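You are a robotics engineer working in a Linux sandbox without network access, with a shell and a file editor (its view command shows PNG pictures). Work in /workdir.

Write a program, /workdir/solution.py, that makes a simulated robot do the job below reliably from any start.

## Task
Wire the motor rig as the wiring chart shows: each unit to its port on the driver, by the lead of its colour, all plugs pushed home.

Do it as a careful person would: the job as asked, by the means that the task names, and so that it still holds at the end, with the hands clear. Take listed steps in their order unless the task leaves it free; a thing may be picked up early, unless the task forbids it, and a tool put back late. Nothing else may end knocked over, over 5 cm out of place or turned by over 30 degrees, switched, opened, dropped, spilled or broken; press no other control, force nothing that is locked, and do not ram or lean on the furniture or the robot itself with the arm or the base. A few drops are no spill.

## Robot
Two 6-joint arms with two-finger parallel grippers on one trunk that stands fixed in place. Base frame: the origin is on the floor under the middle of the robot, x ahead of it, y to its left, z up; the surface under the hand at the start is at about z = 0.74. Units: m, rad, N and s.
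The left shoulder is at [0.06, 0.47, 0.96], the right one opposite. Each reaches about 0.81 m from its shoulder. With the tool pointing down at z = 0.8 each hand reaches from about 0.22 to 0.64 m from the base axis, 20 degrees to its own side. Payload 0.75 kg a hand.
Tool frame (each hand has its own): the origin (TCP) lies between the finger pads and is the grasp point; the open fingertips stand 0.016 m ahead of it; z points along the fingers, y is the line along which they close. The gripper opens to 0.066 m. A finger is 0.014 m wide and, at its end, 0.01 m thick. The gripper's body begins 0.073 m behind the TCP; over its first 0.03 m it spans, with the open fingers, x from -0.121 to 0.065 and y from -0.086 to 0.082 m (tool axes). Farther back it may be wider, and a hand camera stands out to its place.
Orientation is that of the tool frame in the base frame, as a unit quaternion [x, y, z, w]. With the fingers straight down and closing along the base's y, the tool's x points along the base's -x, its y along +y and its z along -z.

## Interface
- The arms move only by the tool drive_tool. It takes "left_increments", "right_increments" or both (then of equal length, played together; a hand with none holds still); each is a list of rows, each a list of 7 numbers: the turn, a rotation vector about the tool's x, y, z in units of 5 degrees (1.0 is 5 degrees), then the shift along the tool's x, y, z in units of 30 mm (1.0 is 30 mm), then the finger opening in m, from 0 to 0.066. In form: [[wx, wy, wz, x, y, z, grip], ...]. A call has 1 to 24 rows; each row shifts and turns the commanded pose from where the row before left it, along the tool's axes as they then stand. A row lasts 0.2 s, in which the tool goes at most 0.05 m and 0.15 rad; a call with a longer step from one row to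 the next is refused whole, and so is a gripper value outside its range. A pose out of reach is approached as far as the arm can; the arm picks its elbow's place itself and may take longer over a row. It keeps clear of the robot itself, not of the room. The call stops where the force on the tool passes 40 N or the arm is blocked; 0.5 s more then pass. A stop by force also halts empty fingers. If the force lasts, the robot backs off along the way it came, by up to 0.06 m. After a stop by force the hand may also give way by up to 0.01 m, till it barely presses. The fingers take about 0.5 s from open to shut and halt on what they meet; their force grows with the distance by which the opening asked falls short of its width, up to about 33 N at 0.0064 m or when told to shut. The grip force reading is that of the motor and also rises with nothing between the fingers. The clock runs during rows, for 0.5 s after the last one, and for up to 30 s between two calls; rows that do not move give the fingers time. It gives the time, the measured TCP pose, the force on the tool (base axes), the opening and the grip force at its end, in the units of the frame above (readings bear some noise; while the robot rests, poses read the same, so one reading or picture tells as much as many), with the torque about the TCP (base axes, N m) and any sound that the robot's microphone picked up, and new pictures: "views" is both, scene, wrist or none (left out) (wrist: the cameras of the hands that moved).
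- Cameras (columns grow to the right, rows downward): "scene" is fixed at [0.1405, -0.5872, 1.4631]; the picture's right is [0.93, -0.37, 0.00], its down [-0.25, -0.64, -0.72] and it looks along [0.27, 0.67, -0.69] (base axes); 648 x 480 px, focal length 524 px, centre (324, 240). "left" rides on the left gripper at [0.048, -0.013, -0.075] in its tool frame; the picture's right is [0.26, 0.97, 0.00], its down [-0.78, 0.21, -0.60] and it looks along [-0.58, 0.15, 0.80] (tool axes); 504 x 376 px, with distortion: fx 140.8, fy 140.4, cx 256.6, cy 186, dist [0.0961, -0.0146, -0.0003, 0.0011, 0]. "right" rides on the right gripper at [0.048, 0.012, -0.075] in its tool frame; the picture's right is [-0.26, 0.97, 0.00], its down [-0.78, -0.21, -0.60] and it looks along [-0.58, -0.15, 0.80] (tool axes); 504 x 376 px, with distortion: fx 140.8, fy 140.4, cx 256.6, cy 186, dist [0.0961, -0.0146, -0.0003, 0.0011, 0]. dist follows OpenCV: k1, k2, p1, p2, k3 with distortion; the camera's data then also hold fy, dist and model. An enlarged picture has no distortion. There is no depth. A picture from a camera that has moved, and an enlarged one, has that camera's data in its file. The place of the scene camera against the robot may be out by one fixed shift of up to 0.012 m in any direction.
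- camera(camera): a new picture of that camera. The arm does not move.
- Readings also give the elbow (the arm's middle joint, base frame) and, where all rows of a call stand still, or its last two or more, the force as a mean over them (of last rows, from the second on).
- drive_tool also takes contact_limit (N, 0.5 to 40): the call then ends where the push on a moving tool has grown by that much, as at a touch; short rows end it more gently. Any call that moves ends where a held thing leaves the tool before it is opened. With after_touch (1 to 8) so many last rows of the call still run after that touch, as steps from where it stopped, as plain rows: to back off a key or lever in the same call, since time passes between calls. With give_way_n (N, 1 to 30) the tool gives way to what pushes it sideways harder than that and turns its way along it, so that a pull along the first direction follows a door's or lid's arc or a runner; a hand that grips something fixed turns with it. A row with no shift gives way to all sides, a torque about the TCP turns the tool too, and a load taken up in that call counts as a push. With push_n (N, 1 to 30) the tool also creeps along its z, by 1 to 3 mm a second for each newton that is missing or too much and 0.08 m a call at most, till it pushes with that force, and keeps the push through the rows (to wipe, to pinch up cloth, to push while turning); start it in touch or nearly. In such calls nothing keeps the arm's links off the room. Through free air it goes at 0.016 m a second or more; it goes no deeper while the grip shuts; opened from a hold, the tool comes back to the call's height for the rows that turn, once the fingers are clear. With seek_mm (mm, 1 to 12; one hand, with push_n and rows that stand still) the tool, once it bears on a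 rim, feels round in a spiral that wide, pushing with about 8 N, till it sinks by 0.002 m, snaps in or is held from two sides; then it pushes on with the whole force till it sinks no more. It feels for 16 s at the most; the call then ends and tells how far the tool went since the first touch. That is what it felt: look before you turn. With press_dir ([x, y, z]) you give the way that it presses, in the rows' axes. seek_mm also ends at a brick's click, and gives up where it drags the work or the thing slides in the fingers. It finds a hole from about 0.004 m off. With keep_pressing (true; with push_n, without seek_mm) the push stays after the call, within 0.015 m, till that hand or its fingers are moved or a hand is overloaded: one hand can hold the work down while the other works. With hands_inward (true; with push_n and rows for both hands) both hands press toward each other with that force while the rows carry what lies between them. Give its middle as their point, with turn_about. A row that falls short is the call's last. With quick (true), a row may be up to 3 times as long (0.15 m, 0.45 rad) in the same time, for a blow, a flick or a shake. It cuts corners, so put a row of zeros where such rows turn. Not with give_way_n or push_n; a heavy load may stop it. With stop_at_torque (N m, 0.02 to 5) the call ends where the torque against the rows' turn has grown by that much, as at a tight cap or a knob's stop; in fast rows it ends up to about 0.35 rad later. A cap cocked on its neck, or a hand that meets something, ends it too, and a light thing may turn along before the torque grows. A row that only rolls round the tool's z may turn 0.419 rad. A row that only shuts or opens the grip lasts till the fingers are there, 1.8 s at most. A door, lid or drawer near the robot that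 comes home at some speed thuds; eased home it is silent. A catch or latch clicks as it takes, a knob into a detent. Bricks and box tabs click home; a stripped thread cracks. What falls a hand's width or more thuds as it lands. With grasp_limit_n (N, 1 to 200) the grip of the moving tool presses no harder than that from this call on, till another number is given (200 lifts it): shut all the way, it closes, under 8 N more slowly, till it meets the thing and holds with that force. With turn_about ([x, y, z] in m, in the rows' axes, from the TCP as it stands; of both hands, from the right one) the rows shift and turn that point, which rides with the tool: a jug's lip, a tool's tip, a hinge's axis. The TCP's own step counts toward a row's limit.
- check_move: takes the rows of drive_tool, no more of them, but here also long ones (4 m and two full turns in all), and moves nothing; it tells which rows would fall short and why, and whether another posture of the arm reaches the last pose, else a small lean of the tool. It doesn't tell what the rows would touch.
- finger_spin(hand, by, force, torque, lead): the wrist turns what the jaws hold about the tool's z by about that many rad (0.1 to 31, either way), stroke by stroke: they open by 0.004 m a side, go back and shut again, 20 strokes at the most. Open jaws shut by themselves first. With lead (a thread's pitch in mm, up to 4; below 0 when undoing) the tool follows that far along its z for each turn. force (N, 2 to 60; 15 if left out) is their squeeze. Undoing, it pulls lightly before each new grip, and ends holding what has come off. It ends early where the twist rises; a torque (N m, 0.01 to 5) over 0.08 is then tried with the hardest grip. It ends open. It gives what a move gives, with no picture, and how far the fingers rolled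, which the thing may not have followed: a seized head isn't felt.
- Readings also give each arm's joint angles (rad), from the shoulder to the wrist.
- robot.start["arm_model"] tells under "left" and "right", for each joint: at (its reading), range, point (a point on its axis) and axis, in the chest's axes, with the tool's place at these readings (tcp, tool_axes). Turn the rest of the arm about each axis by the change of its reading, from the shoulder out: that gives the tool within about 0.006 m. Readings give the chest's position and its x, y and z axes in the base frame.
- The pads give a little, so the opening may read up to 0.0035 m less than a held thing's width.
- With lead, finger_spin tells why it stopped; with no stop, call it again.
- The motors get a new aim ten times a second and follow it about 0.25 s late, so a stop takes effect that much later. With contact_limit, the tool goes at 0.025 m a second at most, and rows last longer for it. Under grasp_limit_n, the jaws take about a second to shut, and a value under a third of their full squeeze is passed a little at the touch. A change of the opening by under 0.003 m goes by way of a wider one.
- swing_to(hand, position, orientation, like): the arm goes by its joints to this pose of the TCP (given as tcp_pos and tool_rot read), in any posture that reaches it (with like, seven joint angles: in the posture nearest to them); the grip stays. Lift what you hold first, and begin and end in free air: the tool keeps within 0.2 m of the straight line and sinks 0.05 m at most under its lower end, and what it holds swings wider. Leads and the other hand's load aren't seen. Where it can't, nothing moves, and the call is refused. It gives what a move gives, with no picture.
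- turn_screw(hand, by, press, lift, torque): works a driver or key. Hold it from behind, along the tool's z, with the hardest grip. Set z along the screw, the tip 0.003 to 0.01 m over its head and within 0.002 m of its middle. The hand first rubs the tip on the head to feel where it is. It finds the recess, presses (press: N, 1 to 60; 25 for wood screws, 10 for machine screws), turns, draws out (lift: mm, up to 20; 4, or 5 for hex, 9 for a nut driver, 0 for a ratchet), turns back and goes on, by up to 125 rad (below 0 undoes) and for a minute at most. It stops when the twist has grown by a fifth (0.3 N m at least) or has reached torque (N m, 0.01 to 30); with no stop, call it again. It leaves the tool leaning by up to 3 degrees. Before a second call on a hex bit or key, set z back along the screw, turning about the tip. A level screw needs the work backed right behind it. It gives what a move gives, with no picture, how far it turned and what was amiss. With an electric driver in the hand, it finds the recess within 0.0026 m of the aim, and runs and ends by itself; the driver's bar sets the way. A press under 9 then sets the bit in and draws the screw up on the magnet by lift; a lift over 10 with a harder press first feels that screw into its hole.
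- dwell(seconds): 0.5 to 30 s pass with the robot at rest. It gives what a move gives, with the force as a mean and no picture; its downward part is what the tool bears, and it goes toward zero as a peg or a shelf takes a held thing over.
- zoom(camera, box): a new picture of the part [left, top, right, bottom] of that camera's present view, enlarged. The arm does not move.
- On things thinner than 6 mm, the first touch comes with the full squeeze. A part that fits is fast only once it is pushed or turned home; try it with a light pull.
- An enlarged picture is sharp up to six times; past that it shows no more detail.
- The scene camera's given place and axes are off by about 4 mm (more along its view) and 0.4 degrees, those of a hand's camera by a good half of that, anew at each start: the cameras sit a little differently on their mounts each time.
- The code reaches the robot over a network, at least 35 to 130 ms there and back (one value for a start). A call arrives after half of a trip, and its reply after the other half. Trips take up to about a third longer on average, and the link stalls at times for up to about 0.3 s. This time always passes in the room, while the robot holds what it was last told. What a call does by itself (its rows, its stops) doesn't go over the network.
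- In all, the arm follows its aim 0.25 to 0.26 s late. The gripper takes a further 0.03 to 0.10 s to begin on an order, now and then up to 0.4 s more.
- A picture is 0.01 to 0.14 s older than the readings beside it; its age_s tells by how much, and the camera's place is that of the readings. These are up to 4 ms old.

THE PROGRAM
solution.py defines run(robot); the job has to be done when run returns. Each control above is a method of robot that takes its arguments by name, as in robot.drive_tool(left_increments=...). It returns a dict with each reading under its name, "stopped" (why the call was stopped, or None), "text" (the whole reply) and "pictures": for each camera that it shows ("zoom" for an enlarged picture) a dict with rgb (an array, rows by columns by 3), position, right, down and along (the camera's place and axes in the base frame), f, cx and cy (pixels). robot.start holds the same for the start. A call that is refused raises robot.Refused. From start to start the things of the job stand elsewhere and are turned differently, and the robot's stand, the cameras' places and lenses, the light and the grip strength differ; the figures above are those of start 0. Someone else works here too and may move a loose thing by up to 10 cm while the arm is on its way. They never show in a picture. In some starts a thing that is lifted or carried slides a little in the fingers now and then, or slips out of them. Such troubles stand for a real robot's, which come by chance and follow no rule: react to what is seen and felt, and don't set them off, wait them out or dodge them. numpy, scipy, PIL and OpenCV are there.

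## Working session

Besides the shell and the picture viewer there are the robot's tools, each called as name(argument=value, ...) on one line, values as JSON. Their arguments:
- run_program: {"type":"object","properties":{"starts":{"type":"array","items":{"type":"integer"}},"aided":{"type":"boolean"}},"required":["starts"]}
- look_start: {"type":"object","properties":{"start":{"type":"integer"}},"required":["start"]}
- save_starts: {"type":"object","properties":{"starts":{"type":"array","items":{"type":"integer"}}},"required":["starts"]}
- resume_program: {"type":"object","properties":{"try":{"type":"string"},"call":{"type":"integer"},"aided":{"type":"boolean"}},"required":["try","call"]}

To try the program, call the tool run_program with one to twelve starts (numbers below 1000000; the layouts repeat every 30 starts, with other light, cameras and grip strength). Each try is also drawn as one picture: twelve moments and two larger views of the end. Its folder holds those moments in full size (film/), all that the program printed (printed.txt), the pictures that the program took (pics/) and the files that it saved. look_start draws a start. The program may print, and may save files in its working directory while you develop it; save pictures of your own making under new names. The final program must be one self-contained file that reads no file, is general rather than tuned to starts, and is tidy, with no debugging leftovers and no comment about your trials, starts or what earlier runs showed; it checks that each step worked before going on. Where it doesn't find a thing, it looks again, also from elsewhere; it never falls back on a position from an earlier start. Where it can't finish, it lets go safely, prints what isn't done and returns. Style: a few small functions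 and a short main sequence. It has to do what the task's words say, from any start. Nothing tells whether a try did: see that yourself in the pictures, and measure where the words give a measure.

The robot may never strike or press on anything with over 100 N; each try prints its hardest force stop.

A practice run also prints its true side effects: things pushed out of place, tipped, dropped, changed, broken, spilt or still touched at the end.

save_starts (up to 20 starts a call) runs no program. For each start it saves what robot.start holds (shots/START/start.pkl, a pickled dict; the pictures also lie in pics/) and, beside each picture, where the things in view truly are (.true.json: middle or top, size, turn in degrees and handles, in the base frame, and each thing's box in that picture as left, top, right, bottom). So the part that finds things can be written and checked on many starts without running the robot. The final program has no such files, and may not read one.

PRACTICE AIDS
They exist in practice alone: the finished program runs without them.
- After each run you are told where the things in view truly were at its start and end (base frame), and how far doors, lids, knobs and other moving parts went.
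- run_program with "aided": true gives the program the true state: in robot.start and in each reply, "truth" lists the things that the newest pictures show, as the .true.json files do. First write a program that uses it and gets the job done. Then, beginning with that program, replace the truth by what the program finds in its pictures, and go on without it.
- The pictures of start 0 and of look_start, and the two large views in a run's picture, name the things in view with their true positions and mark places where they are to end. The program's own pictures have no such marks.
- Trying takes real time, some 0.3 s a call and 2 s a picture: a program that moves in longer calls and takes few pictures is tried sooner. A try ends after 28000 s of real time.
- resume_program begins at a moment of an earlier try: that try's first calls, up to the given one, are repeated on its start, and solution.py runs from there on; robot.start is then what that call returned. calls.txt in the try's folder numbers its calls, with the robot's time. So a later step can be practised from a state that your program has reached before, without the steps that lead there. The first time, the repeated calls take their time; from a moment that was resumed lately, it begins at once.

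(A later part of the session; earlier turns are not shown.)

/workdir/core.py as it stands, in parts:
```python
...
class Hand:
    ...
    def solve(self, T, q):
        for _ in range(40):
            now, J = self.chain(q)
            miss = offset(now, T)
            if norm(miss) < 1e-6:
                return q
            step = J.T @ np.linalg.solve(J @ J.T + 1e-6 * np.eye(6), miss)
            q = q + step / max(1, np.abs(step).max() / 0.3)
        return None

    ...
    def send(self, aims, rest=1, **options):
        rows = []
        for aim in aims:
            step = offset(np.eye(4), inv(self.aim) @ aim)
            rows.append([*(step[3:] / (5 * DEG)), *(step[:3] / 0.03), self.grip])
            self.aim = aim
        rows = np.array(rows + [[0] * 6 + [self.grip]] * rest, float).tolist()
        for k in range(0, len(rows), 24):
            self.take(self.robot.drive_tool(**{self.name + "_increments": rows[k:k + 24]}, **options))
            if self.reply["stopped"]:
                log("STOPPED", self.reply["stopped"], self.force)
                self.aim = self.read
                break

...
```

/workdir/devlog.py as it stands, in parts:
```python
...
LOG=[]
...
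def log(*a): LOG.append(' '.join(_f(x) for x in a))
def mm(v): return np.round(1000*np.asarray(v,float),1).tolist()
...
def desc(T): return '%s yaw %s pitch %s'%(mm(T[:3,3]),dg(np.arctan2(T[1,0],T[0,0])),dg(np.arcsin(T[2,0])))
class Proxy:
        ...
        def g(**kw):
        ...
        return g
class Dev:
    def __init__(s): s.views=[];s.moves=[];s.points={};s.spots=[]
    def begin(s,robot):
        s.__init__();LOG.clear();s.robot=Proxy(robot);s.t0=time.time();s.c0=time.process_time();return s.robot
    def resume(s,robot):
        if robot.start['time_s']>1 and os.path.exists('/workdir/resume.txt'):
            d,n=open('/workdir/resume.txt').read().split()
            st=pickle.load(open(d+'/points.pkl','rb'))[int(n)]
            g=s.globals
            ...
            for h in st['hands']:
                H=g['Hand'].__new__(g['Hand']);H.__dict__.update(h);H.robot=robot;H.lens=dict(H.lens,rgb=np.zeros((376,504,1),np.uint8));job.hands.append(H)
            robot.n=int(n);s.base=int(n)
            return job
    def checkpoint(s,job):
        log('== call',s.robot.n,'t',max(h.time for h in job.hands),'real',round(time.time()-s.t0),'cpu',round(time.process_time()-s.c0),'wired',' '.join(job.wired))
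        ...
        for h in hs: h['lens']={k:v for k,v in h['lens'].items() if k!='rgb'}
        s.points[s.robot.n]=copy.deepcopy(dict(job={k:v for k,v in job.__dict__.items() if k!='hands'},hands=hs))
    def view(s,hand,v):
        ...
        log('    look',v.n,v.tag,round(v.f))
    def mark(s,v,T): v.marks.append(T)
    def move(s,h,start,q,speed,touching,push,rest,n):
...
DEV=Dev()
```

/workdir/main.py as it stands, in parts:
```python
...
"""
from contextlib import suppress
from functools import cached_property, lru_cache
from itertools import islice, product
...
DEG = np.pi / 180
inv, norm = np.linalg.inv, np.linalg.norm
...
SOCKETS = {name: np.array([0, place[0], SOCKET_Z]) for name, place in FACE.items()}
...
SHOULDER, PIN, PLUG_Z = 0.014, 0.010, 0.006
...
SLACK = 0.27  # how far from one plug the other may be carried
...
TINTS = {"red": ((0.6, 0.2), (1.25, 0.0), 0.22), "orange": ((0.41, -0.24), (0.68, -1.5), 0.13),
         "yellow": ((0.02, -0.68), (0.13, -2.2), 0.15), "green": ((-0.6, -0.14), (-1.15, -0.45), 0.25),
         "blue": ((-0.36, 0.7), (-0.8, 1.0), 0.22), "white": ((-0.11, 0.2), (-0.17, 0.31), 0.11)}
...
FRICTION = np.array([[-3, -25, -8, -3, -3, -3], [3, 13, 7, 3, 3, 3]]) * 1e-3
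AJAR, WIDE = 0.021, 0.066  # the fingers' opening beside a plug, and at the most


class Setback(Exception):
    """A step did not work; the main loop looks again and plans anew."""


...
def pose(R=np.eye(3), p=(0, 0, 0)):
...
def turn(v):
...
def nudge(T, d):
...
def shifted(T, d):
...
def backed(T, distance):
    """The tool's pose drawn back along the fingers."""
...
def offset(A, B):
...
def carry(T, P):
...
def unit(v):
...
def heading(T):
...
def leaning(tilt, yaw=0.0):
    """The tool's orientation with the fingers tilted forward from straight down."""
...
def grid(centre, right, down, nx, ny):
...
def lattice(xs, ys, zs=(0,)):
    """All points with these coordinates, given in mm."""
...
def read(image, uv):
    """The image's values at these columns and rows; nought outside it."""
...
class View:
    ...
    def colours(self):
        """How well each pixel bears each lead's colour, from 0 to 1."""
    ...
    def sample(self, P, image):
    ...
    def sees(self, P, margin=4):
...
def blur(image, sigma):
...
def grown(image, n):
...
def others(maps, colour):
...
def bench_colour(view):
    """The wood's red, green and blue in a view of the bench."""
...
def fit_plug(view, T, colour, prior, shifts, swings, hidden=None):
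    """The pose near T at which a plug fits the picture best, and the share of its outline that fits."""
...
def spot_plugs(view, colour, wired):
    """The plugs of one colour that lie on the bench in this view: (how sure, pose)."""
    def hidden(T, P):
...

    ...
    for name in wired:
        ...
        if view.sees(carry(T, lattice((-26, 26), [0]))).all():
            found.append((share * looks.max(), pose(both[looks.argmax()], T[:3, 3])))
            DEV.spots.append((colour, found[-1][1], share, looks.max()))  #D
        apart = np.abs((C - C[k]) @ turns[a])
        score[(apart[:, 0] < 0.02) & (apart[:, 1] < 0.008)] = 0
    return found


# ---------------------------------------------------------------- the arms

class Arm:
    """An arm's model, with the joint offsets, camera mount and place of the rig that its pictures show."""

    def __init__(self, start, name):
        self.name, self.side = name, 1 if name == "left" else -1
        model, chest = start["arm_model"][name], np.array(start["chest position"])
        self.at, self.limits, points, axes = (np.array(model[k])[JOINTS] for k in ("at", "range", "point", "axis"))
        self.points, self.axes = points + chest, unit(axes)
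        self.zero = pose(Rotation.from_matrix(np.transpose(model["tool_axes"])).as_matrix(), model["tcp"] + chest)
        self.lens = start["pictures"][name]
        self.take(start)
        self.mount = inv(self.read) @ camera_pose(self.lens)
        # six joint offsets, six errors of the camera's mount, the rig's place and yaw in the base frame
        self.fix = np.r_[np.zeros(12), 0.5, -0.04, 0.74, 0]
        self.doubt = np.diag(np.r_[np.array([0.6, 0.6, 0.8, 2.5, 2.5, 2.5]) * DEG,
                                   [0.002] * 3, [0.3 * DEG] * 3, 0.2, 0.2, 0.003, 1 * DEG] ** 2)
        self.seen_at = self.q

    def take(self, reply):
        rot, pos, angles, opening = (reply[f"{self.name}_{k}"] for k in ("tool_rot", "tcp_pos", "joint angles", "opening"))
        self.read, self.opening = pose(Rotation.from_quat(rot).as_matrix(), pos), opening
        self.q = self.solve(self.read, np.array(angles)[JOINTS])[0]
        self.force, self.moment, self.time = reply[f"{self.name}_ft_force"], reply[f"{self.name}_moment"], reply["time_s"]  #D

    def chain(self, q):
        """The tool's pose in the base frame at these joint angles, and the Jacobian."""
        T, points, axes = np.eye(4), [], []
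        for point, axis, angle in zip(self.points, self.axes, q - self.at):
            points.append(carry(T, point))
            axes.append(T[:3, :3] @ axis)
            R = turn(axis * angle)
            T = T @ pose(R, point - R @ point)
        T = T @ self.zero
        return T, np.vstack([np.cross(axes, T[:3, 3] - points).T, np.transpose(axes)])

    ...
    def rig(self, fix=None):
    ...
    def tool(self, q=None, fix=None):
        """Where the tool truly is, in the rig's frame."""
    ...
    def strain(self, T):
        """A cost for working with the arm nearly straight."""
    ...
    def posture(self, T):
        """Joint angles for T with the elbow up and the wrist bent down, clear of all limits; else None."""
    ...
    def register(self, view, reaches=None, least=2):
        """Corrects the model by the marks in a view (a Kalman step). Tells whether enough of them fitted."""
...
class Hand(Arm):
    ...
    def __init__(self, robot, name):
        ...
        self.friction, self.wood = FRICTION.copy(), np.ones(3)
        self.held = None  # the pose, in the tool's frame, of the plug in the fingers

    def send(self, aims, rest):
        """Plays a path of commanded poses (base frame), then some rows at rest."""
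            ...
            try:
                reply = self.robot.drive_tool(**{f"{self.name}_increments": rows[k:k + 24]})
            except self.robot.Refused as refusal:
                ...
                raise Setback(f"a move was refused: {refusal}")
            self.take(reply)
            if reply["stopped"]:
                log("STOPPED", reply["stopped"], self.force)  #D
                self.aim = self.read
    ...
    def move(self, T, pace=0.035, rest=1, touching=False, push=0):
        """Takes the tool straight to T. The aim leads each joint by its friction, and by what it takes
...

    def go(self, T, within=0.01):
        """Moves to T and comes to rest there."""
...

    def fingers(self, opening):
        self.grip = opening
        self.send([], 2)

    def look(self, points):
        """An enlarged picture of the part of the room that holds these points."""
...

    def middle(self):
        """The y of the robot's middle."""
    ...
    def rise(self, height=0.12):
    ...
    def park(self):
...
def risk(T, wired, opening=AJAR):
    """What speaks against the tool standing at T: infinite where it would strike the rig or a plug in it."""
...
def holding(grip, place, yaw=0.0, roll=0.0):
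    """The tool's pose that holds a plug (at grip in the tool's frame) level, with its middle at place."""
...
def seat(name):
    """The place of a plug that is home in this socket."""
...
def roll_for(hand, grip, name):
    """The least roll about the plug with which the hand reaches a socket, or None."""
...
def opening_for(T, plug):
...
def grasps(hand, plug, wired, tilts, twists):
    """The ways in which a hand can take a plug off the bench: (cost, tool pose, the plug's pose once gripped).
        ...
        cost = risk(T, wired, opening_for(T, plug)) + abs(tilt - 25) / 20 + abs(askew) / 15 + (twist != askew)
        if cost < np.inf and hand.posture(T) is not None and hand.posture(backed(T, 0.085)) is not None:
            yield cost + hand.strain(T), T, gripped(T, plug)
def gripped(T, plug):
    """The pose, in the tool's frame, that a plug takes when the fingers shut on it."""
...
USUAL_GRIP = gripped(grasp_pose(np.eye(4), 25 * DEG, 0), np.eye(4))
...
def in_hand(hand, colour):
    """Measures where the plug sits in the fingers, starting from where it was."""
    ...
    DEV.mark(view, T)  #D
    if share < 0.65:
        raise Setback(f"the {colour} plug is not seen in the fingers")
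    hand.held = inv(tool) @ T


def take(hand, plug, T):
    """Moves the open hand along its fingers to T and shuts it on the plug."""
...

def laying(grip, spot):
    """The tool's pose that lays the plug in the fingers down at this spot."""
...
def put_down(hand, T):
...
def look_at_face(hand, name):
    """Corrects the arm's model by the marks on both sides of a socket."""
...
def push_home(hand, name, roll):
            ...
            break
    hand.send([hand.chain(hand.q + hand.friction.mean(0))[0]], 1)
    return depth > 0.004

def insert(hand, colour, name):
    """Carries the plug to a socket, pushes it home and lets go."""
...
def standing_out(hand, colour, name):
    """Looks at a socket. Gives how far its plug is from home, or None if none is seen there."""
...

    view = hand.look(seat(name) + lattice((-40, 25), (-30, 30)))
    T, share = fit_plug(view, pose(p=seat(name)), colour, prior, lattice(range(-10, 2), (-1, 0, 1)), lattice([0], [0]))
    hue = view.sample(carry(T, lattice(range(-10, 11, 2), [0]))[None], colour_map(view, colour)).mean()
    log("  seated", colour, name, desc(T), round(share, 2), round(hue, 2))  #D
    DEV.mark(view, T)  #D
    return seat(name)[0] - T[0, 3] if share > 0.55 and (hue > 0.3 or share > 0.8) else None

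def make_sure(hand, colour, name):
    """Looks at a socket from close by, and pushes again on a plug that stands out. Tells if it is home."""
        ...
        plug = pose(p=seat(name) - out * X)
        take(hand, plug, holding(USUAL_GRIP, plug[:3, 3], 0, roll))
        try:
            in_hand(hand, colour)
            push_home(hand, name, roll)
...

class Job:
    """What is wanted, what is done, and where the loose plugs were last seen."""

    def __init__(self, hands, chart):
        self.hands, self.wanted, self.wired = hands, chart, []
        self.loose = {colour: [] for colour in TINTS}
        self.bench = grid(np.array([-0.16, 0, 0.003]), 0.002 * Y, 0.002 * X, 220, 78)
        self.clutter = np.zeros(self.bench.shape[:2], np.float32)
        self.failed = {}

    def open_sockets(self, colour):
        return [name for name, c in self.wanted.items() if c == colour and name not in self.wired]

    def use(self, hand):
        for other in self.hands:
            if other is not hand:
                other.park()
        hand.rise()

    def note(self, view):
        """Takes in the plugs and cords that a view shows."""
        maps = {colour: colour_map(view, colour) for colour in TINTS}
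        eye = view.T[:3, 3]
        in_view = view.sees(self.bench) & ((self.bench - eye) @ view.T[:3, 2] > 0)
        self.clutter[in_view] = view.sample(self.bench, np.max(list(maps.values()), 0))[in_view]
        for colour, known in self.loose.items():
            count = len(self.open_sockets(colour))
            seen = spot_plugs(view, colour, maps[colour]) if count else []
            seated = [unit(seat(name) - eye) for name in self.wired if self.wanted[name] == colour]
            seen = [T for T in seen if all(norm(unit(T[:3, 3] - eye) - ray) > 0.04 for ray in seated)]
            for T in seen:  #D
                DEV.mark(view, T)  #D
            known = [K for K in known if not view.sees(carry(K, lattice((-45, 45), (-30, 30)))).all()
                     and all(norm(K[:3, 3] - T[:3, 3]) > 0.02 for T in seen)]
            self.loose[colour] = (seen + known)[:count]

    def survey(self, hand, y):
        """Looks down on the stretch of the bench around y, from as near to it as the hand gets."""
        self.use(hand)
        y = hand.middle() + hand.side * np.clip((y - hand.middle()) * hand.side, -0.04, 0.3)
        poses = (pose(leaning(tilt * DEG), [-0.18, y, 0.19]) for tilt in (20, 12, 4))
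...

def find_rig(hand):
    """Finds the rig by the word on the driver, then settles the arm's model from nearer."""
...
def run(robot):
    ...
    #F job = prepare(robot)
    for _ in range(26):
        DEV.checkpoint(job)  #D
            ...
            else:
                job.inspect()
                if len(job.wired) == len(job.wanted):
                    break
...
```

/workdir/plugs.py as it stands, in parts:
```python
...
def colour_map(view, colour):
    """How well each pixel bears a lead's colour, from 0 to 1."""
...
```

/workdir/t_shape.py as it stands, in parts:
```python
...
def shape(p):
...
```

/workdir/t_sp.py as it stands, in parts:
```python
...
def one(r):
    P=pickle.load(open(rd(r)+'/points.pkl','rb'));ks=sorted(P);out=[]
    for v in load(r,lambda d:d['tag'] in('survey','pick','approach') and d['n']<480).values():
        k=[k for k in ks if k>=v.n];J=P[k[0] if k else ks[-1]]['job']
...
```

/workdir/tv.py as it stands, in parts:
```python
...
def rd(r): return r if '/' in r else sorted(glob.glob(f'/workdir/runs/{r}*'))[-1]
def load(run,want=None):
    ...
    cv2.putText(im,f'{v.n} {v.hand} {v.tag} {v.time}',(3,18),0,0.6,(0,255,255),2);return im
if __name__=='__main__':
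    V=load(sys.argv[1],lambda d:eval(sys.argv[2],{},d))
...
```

```bash
cd /workdir && python3 - <<'E'
s=open('main.py').read()
s=s.replace("from contextlib import suppress\n","from collections import namedtuple\nfrom contextlib import suppress\n")
s=s.replace('''class Setback(Exception):''','''Plug = namedtuple("Plug", "colour sure pose")
# A hand grips a plug or its cord at a pose, to wire it to a socket, to pull it to an end pose, or else to lay it aside.
Way = namedtuple("Way", "cost hand plug grip_at grasp socket end", defaults=(None, None))


class Setback(Exception):''')
s=s.replace('''    """The plugs of one colour that lie on the bench in this view: (how sure, pose)."""''','''    """The plugs of one colour that lie on the bench in this view, the surest first."""''')
s=s.replace('''            found.append((share * looks.max(), pose(both[looks.argmax()], T[:3, 3])))
            DEV.spots.append((colour, found[-1][1], share, looks.max()))  #D''','''            found.append(Plug(colour, share * looks.max(), pose(both[looks.argmax()], T[:3, 3])))
            DEV.spots.append((colour, found[-1].pose, share, looks.max()))  #D''')
s=s.replace('''        score[(apart[:, 0] < 0.02) & (apart[:, 1] < 0.008)] = 0
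    return found
''','''        score[(apart[:, 0] < 0.02) & (apart[:, 1] < 0.008)] = 0
    return sorted((plug for plug in found if plug.sure > 0.28), key=lambda plug: -plug.sure)


class Bench:
    """Where the leads' colours and the loose plugs were last seen."""

    def __init__(self):
        self.places = grid(np.array([-0.156, 0, 0.004]), 0.002 * Y, 0.002 * X, 220, 76)
        self.maps = {colour: np.zeros(self.places.shape[:2], np.float32) for colour in TINTS}
        self.loose = {colour: [] for colour in TINTS}

    def at(self, image, P):
        return read(image, (P - self.places[0, 0])[..., 1::-1] / 0.002)

    def note(self, view, missing, wired):
        """Takes in what a view shows. Of each colour, so many plugs are missing from their sockets."""
        def may_be_there(plug):
            P = carry(plug.pose, lattice(range(-12, 13, 4), (-3, 0, 3)))
            far = norm(plug.pose[:3, 3] - view.T[:3, 3]) > 0.2
            return self.at(np.float32(shown), P).mean() < 0.5 or far and self.at(self.maps[plug.colour], P).mean() > 0.35

        rays = self.places - view.T[:3, 3]
        shown = view.sees(self.places) & (view.sample(self.places, view.fingers) == 0) & (unit(rays)[..., 2] < -0.45)
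        for colour, known in self.loose.items():
            self.maps[colour][shown] = view.sample(self.places, view.colours[colour])[shown]
            seen, plugs = spot_plugs(view, colour, wired) if missing[colour] else [], []
            for plug in seen:  #D
                DEV.mark(view, plug.pose)  #D
            for plug in seen + [plug._replace(sure=0.9 * plug.sure) for plug in known if may_be_there(plug)]:
                if all(norm(plug.pose[:3, 3] - other.pose[:3, 3]) > 0.013 for other in plugs):
                    plugs.append(plug)
            self.loose[colour] = sorted(plugs, key=lambda plug: -plug.sure)[:missing[colour]]

    def crowding(self, T, colour, rear=-26, front=22, own=1):
        """A cost for the cords that lie over a plug or a piece of cord at T, or where the fingers would go."""
        beside = lattice(range(-8, 13, 2), (-16, -14, -12, -10, -8, 8, 10, 12, 14, 16))
        over = lattice(range(rear, front + 1, 2), range(-6, 7, 2))
        foreign = self.at(others(self.maps, colour), carry(T, np.r_[over, beside]))
        same = self.at(self.maps[colour], carry(T, beside[np.abs(beside[:, 1]) > 0.011]))
        return np.sqrt(4 + 4 * (foreign[:len(over)].sum() + 0.5 * foreign[len(over):].sum() + 0.5 * own * same.sum())) - 2

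    def cord(self, plug):
        """Traces a plug's cord. Yields its plain parts: the length from the plug, and a pose facing that way."""
        own = blur(self.maps[plug.colour], 0.6)
        image = np.maximum(own, 0.5 * grown(others(self.maps, plug.colour), 1))
        paths, angles, scores = carry(plug.pose, -0.024 * X)[None, None], np.array([heading(plug.pose)]), np.zeros(1)
        for _ in range(32):
            parent, bend = np.mgrid[:len(paths), -3:4].reshape(2, -1)
            angles = angles[parent] + 0.12 * bend
            ends = paths[parent, -1] - 0.005 * np.c_[np.cos(angles), np.sin(angles), 0 * angles]
            scores = scores[parent] + self.at(image, ends) - 0.03 * bend ** 2
            best = np.argsort(-scores)[:150]
            paths, angles, scores = np.concatenate([paths[parent], ends[:, None]], 1)[best], angles[best], scores[best]
        path = paths[0] * [1, 1, 0] + PLUG_Z * Z
        DEV.cords.append(paths[0])  #D
        for k in range(4, len(path) - 2, 2):
            if self.at(own, path[k - 1:k + 2]).mean() > 0.5 and self.at(image, path[:k]).mean() > 0.45:
                dx, dy, _ = path[k - 2] - path[k + 2]
                yield 0.024 + 0.005 * k, pose(turn(np.arctan2(dy, dx) * Z), path[k])
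''')
s=s.replace('''        self.held = None  # the pose, in the tool's frame, of the plug in the fingers
''','''        self.held = None  # the pose, in the tool's frame, of the plug in the fingers
        self.heard_pop = False  # the sound of a plug that comes out of its socket
''')
s=s.replace('''    def send(self, aims, rest):''','''    def send(self, aims, rest, **options):''')
s=s.replace('''rows[k:k + 24]})''','''rows[k:k + 24]}, **options)''')
s=s.replace('''            self.take(reply)
            if reply["stopped"]:''','''            self.take(reply)
            self.heard_pop |= "heard: pop" in reply["text"]
            if reply["stopped"]:''')
s=s.replace('''    def fingers(self, opening):
        self.grip = opening
        self.send([], 2)''','''    def fingers(self, opening, squeeze=200):
        self.grip = opening
        self.send([], 2, grasp_limit_n=squeeze)''')
s=s.replace('''    if share < 0.65:
        raise Setback(f"the {colour} plug is not seen in the fingers")
''','''    if share < 0.65:
        raise Setback(f"the {colour} plug is not seen in the fingers")
    if view.sample(carry(T, lattice(range(-24, 9, 2), (-3, 0, 3), [3])), others(view.colours, colour)).mean() > 0.07:
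        raise Setback(f"another lead lies over the {colour} plug")
''')
a=s.index("def take(hand, plug, T):");b=s.index("def laying(")
s=s[:a]+'''def take(hand, T, squeeze=200):
    """Moves the open hand along its fingers to T and shuts it there, without bearing on the bench."""
    def short():
        return hand.tool()[2, 3] - T[2, 3]

    hand.move(backed(T, 0.026), 0.015)
    hand.move(backed(T, 0.012), 0.008)
    hand.move(T, 0.006, touching=True)
    if 0.0012 < short() < 0.006:
        hand.move(shifted(T, -0.002 * Z), 0.006, touching=True)
    if short() > 0.006:
        raise Setback("something is under the fingers")
    if short() > 0.0008:
        hand.relax()
    hand.fingers(0, squeeze)
    log("  shut", hand.opening, mm(short()), hand.force)  #D


def let_go(hand):
    hand.held = None
    hand.fingers(AJAR)
    hand.move(shifted(hand.tool(), [-0.008, 0, 0.045]), 0.012, rest=2)


def pick(hand, plug, T):
    """Takes a plug off the bench. If the grip is not clean, it goes back where it was."""
    take(hand, T)
    hand.held = gripped(hand.tool(), plug.pose)
    hand.move(backed(T, 0.03), 0.012, rest=2)
    try:
        in_hand(hand, plug.colour)
    except Setback:
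        hand.held = None
        hand.move(shifted(T, 0.002 * Z), 0.012, touching=True)
        raise
    hand.move(backed(T, 0.09), 0.02, rest=0)


def pull(hand, T, end):
    """Draws a plug over the bench by its cord, in a grip too light to pull another plug from its socket."""
    take(hand, T, 6)
    hand.move(shifted(T, 0.016 * Z), 0.01, rest=0)
    hand.move(shifted(end, 0.016 * Z), 0.012, rest=0)
    hand.move(shifted(end, 0.005 * Z), 0.01, touching=True)
    log("  pulled", hand.opening)  #D
    let_go(hand)


'''+s[b:]
s=s.replace('''    hand.send([hand.chain(hand.q + hand.friction.mean(0))[0]], 1)
''','''    hand.relax()
''')
s=s.replace('''    def go(self, T, within=0.01):''','''    def relax(self):
        """Takes the pressure off whatever the tool bears on."""
        self.send([self.chain(self.q + self.friction.mean(0))[0]], 1)

    def go(self, T, within=0.01):''')
s=s.replace('''    view = hand.look(seat(name) + lattice((-40, 25), (-30, 30)))
    T, share = fit_plug(view, pose(p=seat(name)), colour, prior, lattice(range(-10, 2), (-1, 0, 1)), lattice([0], [0]))
    hue = view.sample(carry(T, lattice(range(-10, 11, 2), [0]))[None], colour_map(view, colour)).mean()
''','''    view = hand.look(seat(name) + lattice((-40, 25), (-30, 30)))
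    T, share = fit_plug(view, pose(p=seat(name)), colour, prior, lattice(range(-10, 2), (-1, 0, 1)), lattice([0], [0]))
    hue = view.sample(carry(T, lattice(range(-10, 11, 2), (-3, 0, 3))), view.colours[colour]).mean()
''')
s=s.replace("if share > 0.55 and (hue > 0.3 or share > 0.8) else None","if share + 0.5 * hue > 0.8 else None")
s=s.replace('''        take(hand, plug, holding(USUAL_GRIP, plug[:3, 3], 0, roll))
        try:
            in_hand''','''        try:
            take(hand, holding(USUAL_GRIP, plug[:3, 3], 0, roll))
            hand.held = gripped(hand.tool(), plug)
            in_hand''')
a=s.index("class Job:");b=s.index("def find_rig(hand):")
s=s[:a]+'''class Job:
    """What is wanted, what is done and what has been tried."""

    def __init__(self, hands, chart):
        self.hands, self.wanted, self.wired, self.bench = hands, chart, [], Bench()
        self.tried, self.sweeps = [], 0

    def open_sockets(self, colour):
        return [name for name, c in self.wanted.items() if c == colour and name not in self.wired]

    def use(self, hand):
        for other in self.hands:
            if other is not hand:
                other.park()
        hand.rise()

    def nearer(self, y):
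        return self.hands[int(y < self.hands[0].middle())]

    def note(self, view):
        self.bench.note(view, {colour: len(self.open_sockets(colour)) for colour in TINTS}, self.wired)

    def survey(self, hand, y, x=-0.18, z=0.19, tilt=20):
        """Looks down on the stretch of the bench around y, from as near to it as the hand gets."""
        self.use(hand)
        hand.grip = WIDE
        y = hand.middle() + hand.side * np.clip((y - hand.middle()) * hand.side, -0.04, 0.3)
        poses = [pose(leaning((tilt + more) * DEG), [x, y, z]) for more in (0, -8, 8, -16, 16)]
        hand.go(max(poses, key=lambda T: hand.posture(T) is not None), 0.02)
        view = hand.look(y * Y + np.r_[lattice([1000 * x - 90], (-140, 140)), lattice([0], (-170, 170), [70])])
        hand.register(view)
        view.wood = hand.wood = bench_colour(view)
        self.note(view)

    def sweep(self):
        """Looks over the whole bench, each time from other places."""
        aside, *place = ((0, -0.18, 0.19, 20), (0.04, -0.09, 0.15, 8), (-0.04, -0.17, 0.14, 32))[self.sweeps % 3]
        self.sweeps += 1
        for y in np.array([0.28, 0.1, -0.1, -0.28]) + aside:
            self.survey(self.nearer(y), y, *place)

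    def draping(self, colour, plug):
        """How much the lead of this colour, once wired, will be in the way of taking a plug."""
        a, b = (SOCKETS[name][1] for name, c in self.wanted.items() if c == colour)
        t = np.linspace(0, 1, 25)
        cord = np.c_[np.interp(t, [0, 0.1, 0.5, 0.9, 1], [-0.02, -0.05, -0.16, -0.05, -0.02]), np.interp(t, [0.1, 0.9], [a, b])]
        return np.max(np.exp(-(norm(cord - plug.pose[:2, 3], axis=1) / 0.03) ** 2) * np.clip(2.6 + 13 * cord[:, 0], 0.6, 2))

    def turn_cost(self, colour):
        """What speaks against wiring this lead next: the plugs it will cover, less its own that others would."""
        if len(self.open_sockets(colour)) == 1:
            return -8
        rest = [c for c in TINTS if c != colour and self.open_sockets(c)]
        harm = sum(self.draping(colour, plug) for c in rest for plug in self.bench.loose[c])
        return np.clip(harm - sum(self.draping(c, plug) for c in rest for plug in self.bench.loose[colour]), -3, 3)

    def has_slack(self, colour, place, length=0):
        """Whether a point of a lead, so far from its free plug, may go to this place."""
        return all(norm(place - SOCKETS[name]) + length < SLACK for name in self.wired if self.wanted[name] == colour)

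    def direct(self, plug, twists=(0, -20, 20)):
        """The ways to take a plug straight to a socket. A first plug had best go far from its twin, and not across it."""
        names = self.open_sockets(plug.colour)
        twins = [other.pose[1, 3] for other in self.bench.loose[plug.colour] if other is not plug]
        for hand in self.hands:
            for cost, T, grip in grasps(hand, plug.pose, self.wired, (25, 31, 19), twists):
                for name in names:
                    roll, y = roll_for(hand, grip, name), SOCKETS[name][1]
                    if roll is not None:
                        upset = sum(1.5 * ((plug.pose[1, 3] - twin) * (y - twin) < 0) + max(2 - 10 * abs(y - twin), 0) for twin in twins)
                        yield Way(cost + upset + 6 * abs(roll) + hand.strain(holding(grip, seat(name))), hand, plug, plug.pose, T, name)

    def spot_cost(self, colour, spot):
        """What speaks against leaving a plug at this spot."""
        return np.mean([self.bench.crowding(shifted(spot, d * Y), colour, own=0) for d in (-0.007, 0.007)]) + abs(heading(spot))

    def handy(self, colour, spot):
        """Whether a plug that is left at about this spot can be wired from there."""
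        margins = (shifted(nudge(spot, np.r_[0, 0, 0, 0, 0, s * 0.25]), 0.01 * X) for s in (1, -1))
        return all(any(self.direct(Plug(colour, 1, T), [0])) for T in margins)

    def free_spot(self, hand, grip, colour, y):
        """The tool's pose that lays a plug at a clear spot near y from which a hand can wire it, or None."""
        spots = [pose(turn(yaw * DEG * Z), place) for place in lattice(range(-190, -99, 30), range(-280, 281, 20), [6])
                 for yaw in (0, -25, 25) if self.has_slack(colour, place, 0.03)]
        for spot in sorted(spots, key=lambda spot: self.spot_cost(colour, spot) + 4 * abs(spot[1, 3] - y)):
            T = laying(grip, spot)
            if risk(T, self.wired) == 0 and hand.reaches(T) and self.handy(colour, spot):
                return T

    def relays(self, plug):
        """The ways to take a plug only to lay it down at a better spot."""
        for hand in self.hands:
            found = sorted(grasps(hand, plug.pose, self.wired, (25, 12, 0), (0, -30, 30, 150, 180, 210)), key=lambda g: g[0])
            for cost, T, grip in found[:2]:
                if self.free_spot(hand, grip, plug.colour, plug.pose[1, 3]) is not None:
                    yield Way(cost + 3.5, hand, plug, plug.pose, T)

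    def pulls(self, plug):
        """The ways to draw a plug out by its cord."""
        holds = [(cost + self.bench.crowding(point, plug.colour, -10, 14) + 15 * length, hand, point, T, length)
                 for length, point in self.bench.cord(plug) for hand in self.hands
                 for cost, T, _ in grasps(hand, point, self.wired, (8,), (0, 180))]
        for cost, hand, point, T, length in sorted(holds, key=lambda hold: hold[0])[:4]:
            ends = []
            for place in point[:3, 3] * [0, 1, 1] + lattice(range(-250, -129, 20), range(-120, 121, 20)):
                way, (dx, dy, _) = place - point[:3, 3], plug.pose[:3, 3] - place
                if way @ point[:3, 0] < 0.3 * norm(way) and np.hypot(dx, dy) > length + 0.03 and self.has_slack(plug.colour, place, length - 0.04):
                    end = pose(turn(np.arctan2(dy, dx) * Z), place)
                    spot = end @ pose(p=length * X)
                    ends.append((self.spot_cost(plug.colour, spot) / 2 + 8 * norm(way), end @ inv(point) @ T, spot))
            for more, end, spot in sorted(ends, key=lambda end: end[0]):
                if spot[0, 3] < -0.06 and norm(offset(T, end)[3:]) < 1.7 and risk(end, self.wired) == 0 and hand.reaches(end):
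                    yield Way(cost + more + 3, hand, plug, point, T, None, end)
                    break

    def best_way(self, plug):
        """The cheapest thing to do with a plug, or None. What has failed before counts as dearer."""
        def priced(ways, more):
            for way in ways:
                gaps = [offset(way.grasp, T) for T in self.tried]
                again = sum(2.5 + 2 * (norm(gap[3:]) < 0.08) for gap in gaps if norm(gap[:3]) < 0.015)
                yield way._replace(cost=way.cost + more + again - 1.5 * way.hand.hovers_over(way.grasp))

        crowding = self.bench.crowding(plug.pose, plug.colour) + 10 * max(0.5 - plug.sure, 0)
        ways = list(priced(self.direct(plug), crowding))
        if all(way.cost > crowding + 4.5 for way in ways):
            ways += priced(self.relays(plug), crowding)
        if all(way.cost > 4 for way in ways):
            ways += priced(self.pulls(plug), 0)
        return min(ways, key=lambda way: way.cost, default=None)

    def plan(self, colours):
        """The next thing to do with a lead of these colours, or None."""
        least, best = np.inf, None
        for base, colour in sorted((self.turn_cost(colour), colour) for colour in colours):
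            for plug in self.bench.loose[colour]:
                way = self.best_way(plug) if base < least else None
                if way and base + way.cost < least:
                    least, best = base + way.cost, way
        DEV.plan(self, best, least, len(colours) > 1)  #D
        return best

    def approach(self, way):
        """Goes to look from close by, till the best way is the one that the hand is ready for. Gives that way."""
        for _ in range(3):
            self.use(way.hand)
            way.hand.grip = opening_for(way.grasp, way.grip_at)
            way.hand.move(backed(way.grasp, 0.085), rest=0)
            way.hand.go(backed(way.grasp, HOVER))
            self.note(way.hand.look(carry(way.grip_at, lattice((-80, 50), (-55, 55)))))
            old, way = way, self.plan([way.plug.colour])
            if not way or way.hand.hovers_over(way.grasp):
                break
        self.tried.append((way or old).grasp)
        if not way or not way.hand.hovers_over(way.grasp):
            raise Setback(f"the {old.plug.colour} plug is not to be had where it was seen")
        way.hand.grip = opening_for(way.grasp, way.grip_at)
        return way

    def carry_out(self, way):
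        hand, colour = way.hand, way.plug.colour
        if way.end is not None:
            return pull(hand, way.grasp, way.end)
        pick(hand, way.plug, way.grasp)
        self.bench.loose[colour] = [plug for plug in self.bench.loose[colour] if plug is not way.plug]
        if way.socket:
            insert(hand, colour, way.socket)
            if make_sure(hand, colour, way.socket):
                self.wired.append(way.socket)

    def empty(self, hand, colour):
        """Lays down what the hand holds, at a clear spot if it reaches one."""
        with suppress(Setback):
            if hand.held is not None and hand.opening > 0.002:
                T = self.free_spot(hand, hand.held, colour, hand.tool()[1, 3])
                log("  lay aside", None if T is None else desc(T @ hand.held))  #D
                if T is not None:
                    put_down(hand, T)
        if hand.grip == 0:
            let_go(hand)

    def step(self):
        """Wires one plug, or brings it to where it can be wired from, and looks at the bench again."""
        way = self.plan(TINTS)
        if not way:
            return self.sweep() if self.sweeps % 3 else (self.inspect(SOCKETS), self.sweep())
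        colour = way.plug.colour
        try:
            way = self.approach(way)
            self.carry_out(way)
        except Setback as setback:
            log("SETBACK", setback)  #D
            print(setback)
        self.empty(way.hand, colour)
        if any(hand.heard_pop for hand in self.hands):
            self.inspect(self.wired)
        places = [plug.pose[1, 3] for plug in self.bench.loose[colour]] + [way.hand.tool()[1, 3]] * (way.socket not in self.wired)
        self.survey(way.hand, np.mean(places or [(way.grasp[1, 3] + way.hand.tool()[1, 3]) / 2]))
        if len(self.bench.loose[colour]) < len(self.open_sockets(colour)):
            self.sweep()

    def inspect(self, names):
        """Looks along the row at these sockets, and from close by at any that is not as it should be."""
        for group in np.reshape(list(SOCKETS), (4, 3)).tolist():
            y, doubtful = SOCKETS[group[1]][1], []
            if not set(group) & set(names):
                continue
            hand = self.nearer(y)
            self.use(hand)
            hand.grip = WIDE
            hand.go(pose(leaning(42 * DEG), [-0.1, y, 0.125]))
            look_at_face(hand, group[1])
            for name in group:
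                out = standing_out(hand, self.wanted[name], name)
                if (out is None or out > 0.001) if name in self.wired else out is not None:
                    doubtful.append(name)
            for name in doubtful:
                hand = self.nearer(SOCKETS[name][1])
                self.use(hand)
                hand.grip = AJAR
                hand.go(shifted(holding(USUAL_GRIP, seat(name)), [-0.01, 0, 0.05]))
                self.wired = [other for other in self.wired if other != name]
                self.wired += [name] * make_sure(hand, self.wanted[name], name)
        for hand in self.hands:
            hand.heard_pop = False


'''+s[b:]
s=s.replace("                job.inspect()\n","                job.inspect(SOCKETS)\n")
s=s.replace('''    def middle(self):''','''    def reaches(self, T):
        """Whether the hand gets down to T and away again, without coming near the robot's trunk."""
        return (self.rig() @ T)[0, 3] > 0.235 and all(self.posture(P) is not None for P in (T, backed(T, 0.085)))

    def hovers_over(self, T):
        gap = offset(self.tool(), backed(T, HOVER))
        return norm(gap[:3]) < 0.025 and norm(gap[3:]) < 0.45

    def middle(self):''')
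s=s.replace("        if cost < np.inf and hand.posture(T) is not None and hand.posture(backed(T, 0.085)) is not None:","        if cost < np.inf and hand.reaches(T):")
s=s.replace("AJAR, WIDE = 0.021, 0.066  # the fingers' opening beside a plug, and at the most\n","AJAR, WIDE = 0.021, 0.066  # the fingers' opening beside a plug, and at the most\nHOVER = 0.062  # from how far back the hand looks at what it is going to grip\n")
s=s.replace("for _ in range(26):","for _ in range(40):")
open('main.py','w').write(s)
s=open('devlog.py').read()
s=s.replace("s.spots=[]","s.spots=[];s.cords=[]")
s=s.replace("    def mark(s,v,T)","""    def plan(s,job,w,least,first):
        if first: log('  known',' '.join('%s(%.0f,%.0f,%.0f|%.2f)'%(c[0],1e3*p.pose[0,3],1e3*p.pose[1,3],np.degrees(np.arctan2(p.pose[1,0],p.pose[0,0])),p.sure) for c in job.bench.loose for p in job.bench.loose[c]))
        if not w: return log('PLAN none' if first else 'RE none')
        f=lambda T,k=0:'(%.0f,%.0f,%.0f)'%(1e3*T[0,3],1e3*T[1,3],np.degrees(np.arctan2(-T[0,1],T[1,1])))
        log('PLAN' if first else 'RE','%.1f'%w.cost,w.hand.name[0],w.plug.colour,f(w.plug.pose),'s%.2f'%w.plug.sure,'c%.1f'%job.bench.crowding(w.plug.pose,w.plug.colour),'t%.0f'%np.degrees(np.arccos(min(1,-w.grasp[2,2]))),'->',w.socket or ('relay'+f(w.grasp) if w.end is None else 'pull'+f(w.grasp)+f(w.end)))
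    def mark(s,v,T)""")
s=s.replace("s.points[s.robot.n]=copy.deepcopy(dict(job={k:v for k,v in job.__dict__.items() if k!='hands'},hands=hs))","""J={k:v for k,v in job.__dict__.items() if k not in('hands','bench')}
        s.points[s.robot.n]=copy.deepcopy(dict(job=J,hands=hs,maps={c:np.uint8(255*m) for c,m in job.bench.maps.items()},loose={c:[tuple(p) for p in v] for c,v in job.bench.loose.items()}))""")
a=s.index("            st=pickle.load(open(d+");b=s.index("    def checkpoint")
s=s[:a]+"""            robot.n=int(n)
            return restore(s.globals,d,int(n),robot)
"""+s[b:]
s=s.replace("class Dev:","""def restore(g,d,n,robot=None):
    st=pickle.load(open(d+'/points.pkl','rb'))[n]
    job=g['Job']([],st['job']['wanted']);job.__dict__.update(st['job']);job.bench=g['Bench']()
    if 'maps' in st:
        job.bench.maps={c:np.float32(m/255) for c,m in st['maps'].items()};job.bench.loose={c:[g['Plug'](*p) for p in v] for c,v in st['loose'].items()}
    for h in st['hands']:
        H=g['Hand'].__new__(g['Hand']);H.heard_pop=False;H.__dict__.update(h);H.robot=robot;H.lens=dict(H.lens,rgb=np.zeros((376,504,1),np.uint8));job.hands.append(H)
    return job
class Dev:""")
open('devlog.py','w').write(s)
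E
cat > sm.py <<'E'
import sys,glob,re
for d in sorted(glob.glob(f'/workdir/runs/{sys.argv[1]}*'),key=lambda d:int(d.split('start')[-1])):
    try: L=open(d+'/log.txt').read().split('\n')
    except OSError: print(d,'no log');continue
    rigs=[l for l in L if l.startswith('rig') and '[' in l]
    print('#####',d.split('/')[-1],[l[7:] for l in L if l.startswith('== end')],rigs[0][10:24] if rigs else '','wired',len([l for l in L if l.startswith('== call')][-1].split('wired')[1].split()) if any(l.startswith('== call') for l in L) else 0)
    line='';n='';plan=''
    def flush():
        if line and (len(sys.argv)>2 or re.search('!|pull|relay|none',line)): print(line)
    for l in L:
        if l.startswith('== call'): flush();line=l.split()[2];plan=''
        if l.startswith('PLAN'): line+=l[4:];plan=l
        elif l.startswith('RE'):
            same=l.split()[-1][:5]==plan.split()[-1][:5] and l.split()[2:3]==plan.split()[2:3]
            line=(line[:line.rindex(plan[plan.index(' '):])] if same else line+' |')+l[2:];plan=l
        elif l.startswith('  lined'):
            e=eval(re.search(r'\[.*?\]',l)[0]);line+=' L'+('%s,%s'%tuple(e[1:]) if max(map(abs,e[1:]))>1.5 else '')
        elif l.startswith('  seated'):
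            x=float(re.search(r'\[(.*?),',l)[1]);w=l.split();bad=x<-14.7 or float(w[-2])+0.5*float(w[-1])<0.9
            line+=f" !S{w[2]}:{x}/{w[-2]}/{w[-1]}" if bad else 'S'
        elif l.startswith('SETBACK'): line+=' !'+l[8:]
        elif l.startswith('STOPPED'): line+=' !'+l[8:70]
        elif l.startswith('  pulled'): line+=' o'+l.split()[1]
        elif 'heard: pop' in l or 'thud' in l: line+=' !'+l.split()[-1]
        elif l.startswith('  lay aside'): line+=' lay'+l[11:50].split(' pitch')[0]
        elif l.startswith('Traceback'): line+=' !CRASH'
    flush()
E
cat > t_pl.py <<'E'
from tv import *
from main import *
import main,devlog,time
col={'red':(255,0,0),'orange':(255,128,0),'yellow':(255,255,0),'green':(0,200,0),'blue':(0,60,255),'white':(255,255,255)}
def draw(job,way,title=''):
    im=np.full(job.bench.places.shape,50.)
    for c,m in job.bench.maps.items(): im=im*(1-m[...,None])+m[...,None]*col[c]
    im=cv2.resize(np.uint8(im[::-1,::-1]),None,fx=2,fy=2);o=job.bench.places[-1,-1]
    px=lambda P:np.int32((o-P)[...,1::-1]*1000+1)
    for P in DEV.cords: cv2.polylines(im,[px(P)],False,(255,0,255),1)
    for c in TINTS:
        for p in job.bench.loose[c]: cv2.arrowedLine(im,*map(tuple,px(carry(p.pose,lattice((-14,24),[0]))).tolist()),(0,255,255),1)
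    if way:
        for T in (way.grasp,way.end):
            if T is not None: cv2.polylines(im,[px(carry(T,lattice((-7,7),(-10,10),[16])[[0,1,3,2]]))],True,(0,255,0) if T is way.grasp else (255,150,150),2)
    cv2.putText(im,title,(3,295),0,0.5,(255,255,255),1,cv2.LINE_AA);return im
if __name__=='__main__':
  ims=[]
  for a in sys.argv[1:]:
    r,n,last=a.split(':');n=int(n);last=int(last);job=devlog.restore(vars(main),rd(r),n)
    for v in load(r,lambda d:d['tag'] in('survey','pick','approach') and (n-70 if r<'017' else n)<d['n']<=last).values(): job.note(v)
    DEV.cords=[];devlog.LOG.clear();t=time.time();way=job.plan(TINTS);print(a,round(time.time()-t,1),*devlog.LOG,sep=' ')
    ims.append(draw(job,way,a+' '+devlog.LOG[-1]))
  ims+=[ims[0]*0]*(len(ims)%2)
  cv2.imwrite('v/a.png',np.vstack([np.hstack(ims[i:i+2]) for i in range(0,len(ims),2)])[...,::-1])
E
python3 t_pl.py 016_start0:29:29 016_start0:444:444 016_start1:371:374 016_start1:132:135 016_start2:472:474 016_start3:256:259 016_start4:391:395 016_start4:465:475 016_start5:301:304 016_start5:353:356
```

```text
016_start0:29:29 1.3   known r(-105,206,-8|0.68) r(-110,163,-8|0.68) o(-129,-275,15|0.96) o(-140,-233,15|0.94) y(-113,-58,-20|0.81) y(-98,-17,-20|0.80) g(-177,-110,-5|0.80) g(-182,-154,-6|0.76) b(-75,317,28|0.57) b(-55,278,28|0.49) w(-83,61,-17|0.85) w(-71,103,-17|0.84) PLAN 2.3 l white (-83,61,-17) s0.85 c0.2 t31 -> 4
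016_start0:444:444 0.5   known w(-28,21,16|0.69) PLAN 6.0 l white (-28,21,16) s0.69 c2.2 t8 -> pull(-121,18,-22)(-191,-23,15)
016_start1:371:374 2.2   known o(-84,-315,9|0.97) o(-91,-272,9|0.94) b(-95,81,-38|0.43) PLAN 10.1 l blue (-95,81,-38) s0.43 c8.7 t31 -> 2
016_start1:132:135 5.9   known r(-67,188,1|0.71) r(-66,145,-8|0.28) o(-85,-314,11|0.54) o(-92,-271,10|0.52) g(-67,-160,21|0.37) g(-50,-203,18|0.29) b(-76,227,73|0.80) w(-125,36,-23|0.68) w(-140,-1,-24|0.67) PLAN 0.9 r orange (-92,-271,10) s0.52 c0.6 t19 -> 5Traceback (most recent call last):
  File "/workdir/t_pl.py", line 20, in <module>
    r,n,last=a.split(':');n=int(n);last=int(last);job=devlog.restore(vars(main),rd(r),n)
                                                      ~~~~~~~~~~~~~~^^^^^^^^^^^^^^^^^^^^
  File "/workdir/devlog.py", line 21, in restore
    st=pickle.load(open(d+'/points.pkl','rb'))[n]
       ~~~~~~~~~~~~~~~~~~~~~~~~~~~~~~~~~~~~~~~^^^
KeyError: 472
```

```bash
cd /workdir && sed -i "s/n=int(n);last=int(last);job=devlog/last=int(last);n=max(k for k in pickle.load(open(rd(r)+'\/points.pkl','rb')) if k<=int(n));job=devlog/" t_pl.py && python3 t_pl.py 016_start0:444:444 016_start1:371:374 016_start1:132:135 016_start2:472:474 016_start3:256:259 016_start4:391:395 016_start4:465:475 016_start5:301:304 016_start5:353:356 016_start5:554:557 | sed 's/.*known//'
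```

```text
 w(-28,21,16|0.69) PLAN 6.0 l white (-28,21,16) s0.69 c2.2 t8 -> pull(-121,18,-22)(-191,-23,15)
 o(-84,-315,9|0.97) o(-91,-272,9|0.94) b(-95,81,-38|0.43) PLAN 10.1 l blue (-95,81,-38) s0.43 c8.7 t31 -> 2
 r(-67,188,1|0.71) r(-66,145,-8|0.28) o(-85,-314,11|0.54) o(-92,-271,10|0.52) g(-67,-160,21|0.37) g(-50,-203,18|0.29) b(-76,227,73|0.80) w(-125,36,-23|0.68) w(-140,-1,-24|0.67) PLAN 0.9 r orange (-92,-271,10) s0.52 c0.6 t19 -> 5
 o(-22,-249,-35|0.60) PLAN 5.3 r orange (-22,-249,-35) s0.60 c7.0 t8 -> pull(-66,-216,-30)(-131,-237,-7)
 r(-161,99,22|0.83) g(-151,-114,-23|0.52) g(-173,-152,-23|0.37) PLAN 6.0 l red (-161,99,22) s0.83 c8.8 t8 -> pull(-201,77,41)(-211,16,59)
 y(-70,-55,90|0.96) y(-34,-77,48|0.64) PLAN 12.0 r yellow (-34,-77,48) s0.64 c13.1 t8 -> pull(-80,-133,90)(-211,-193,33)
 y(-25,-111,159|0.66) PLAN none
 o(-141,-317,3|0.83) o(-141,-273,1|0.83) g(-97,-174,44|0.96) PLAN 5.2 r green (-97,-174,44) s0.96 c9.5 t8 -> pull(-129,-206,45)(-191,-185,7)
 o(-108,-256,-64|0.96) g(-161,-172,49|0.69) PLAN 6.1 r green (-161,-172,49) s0.69 c9.1 t8 -> pull(-189,-218,75)(-231,-318,65)
  PLAN none
```

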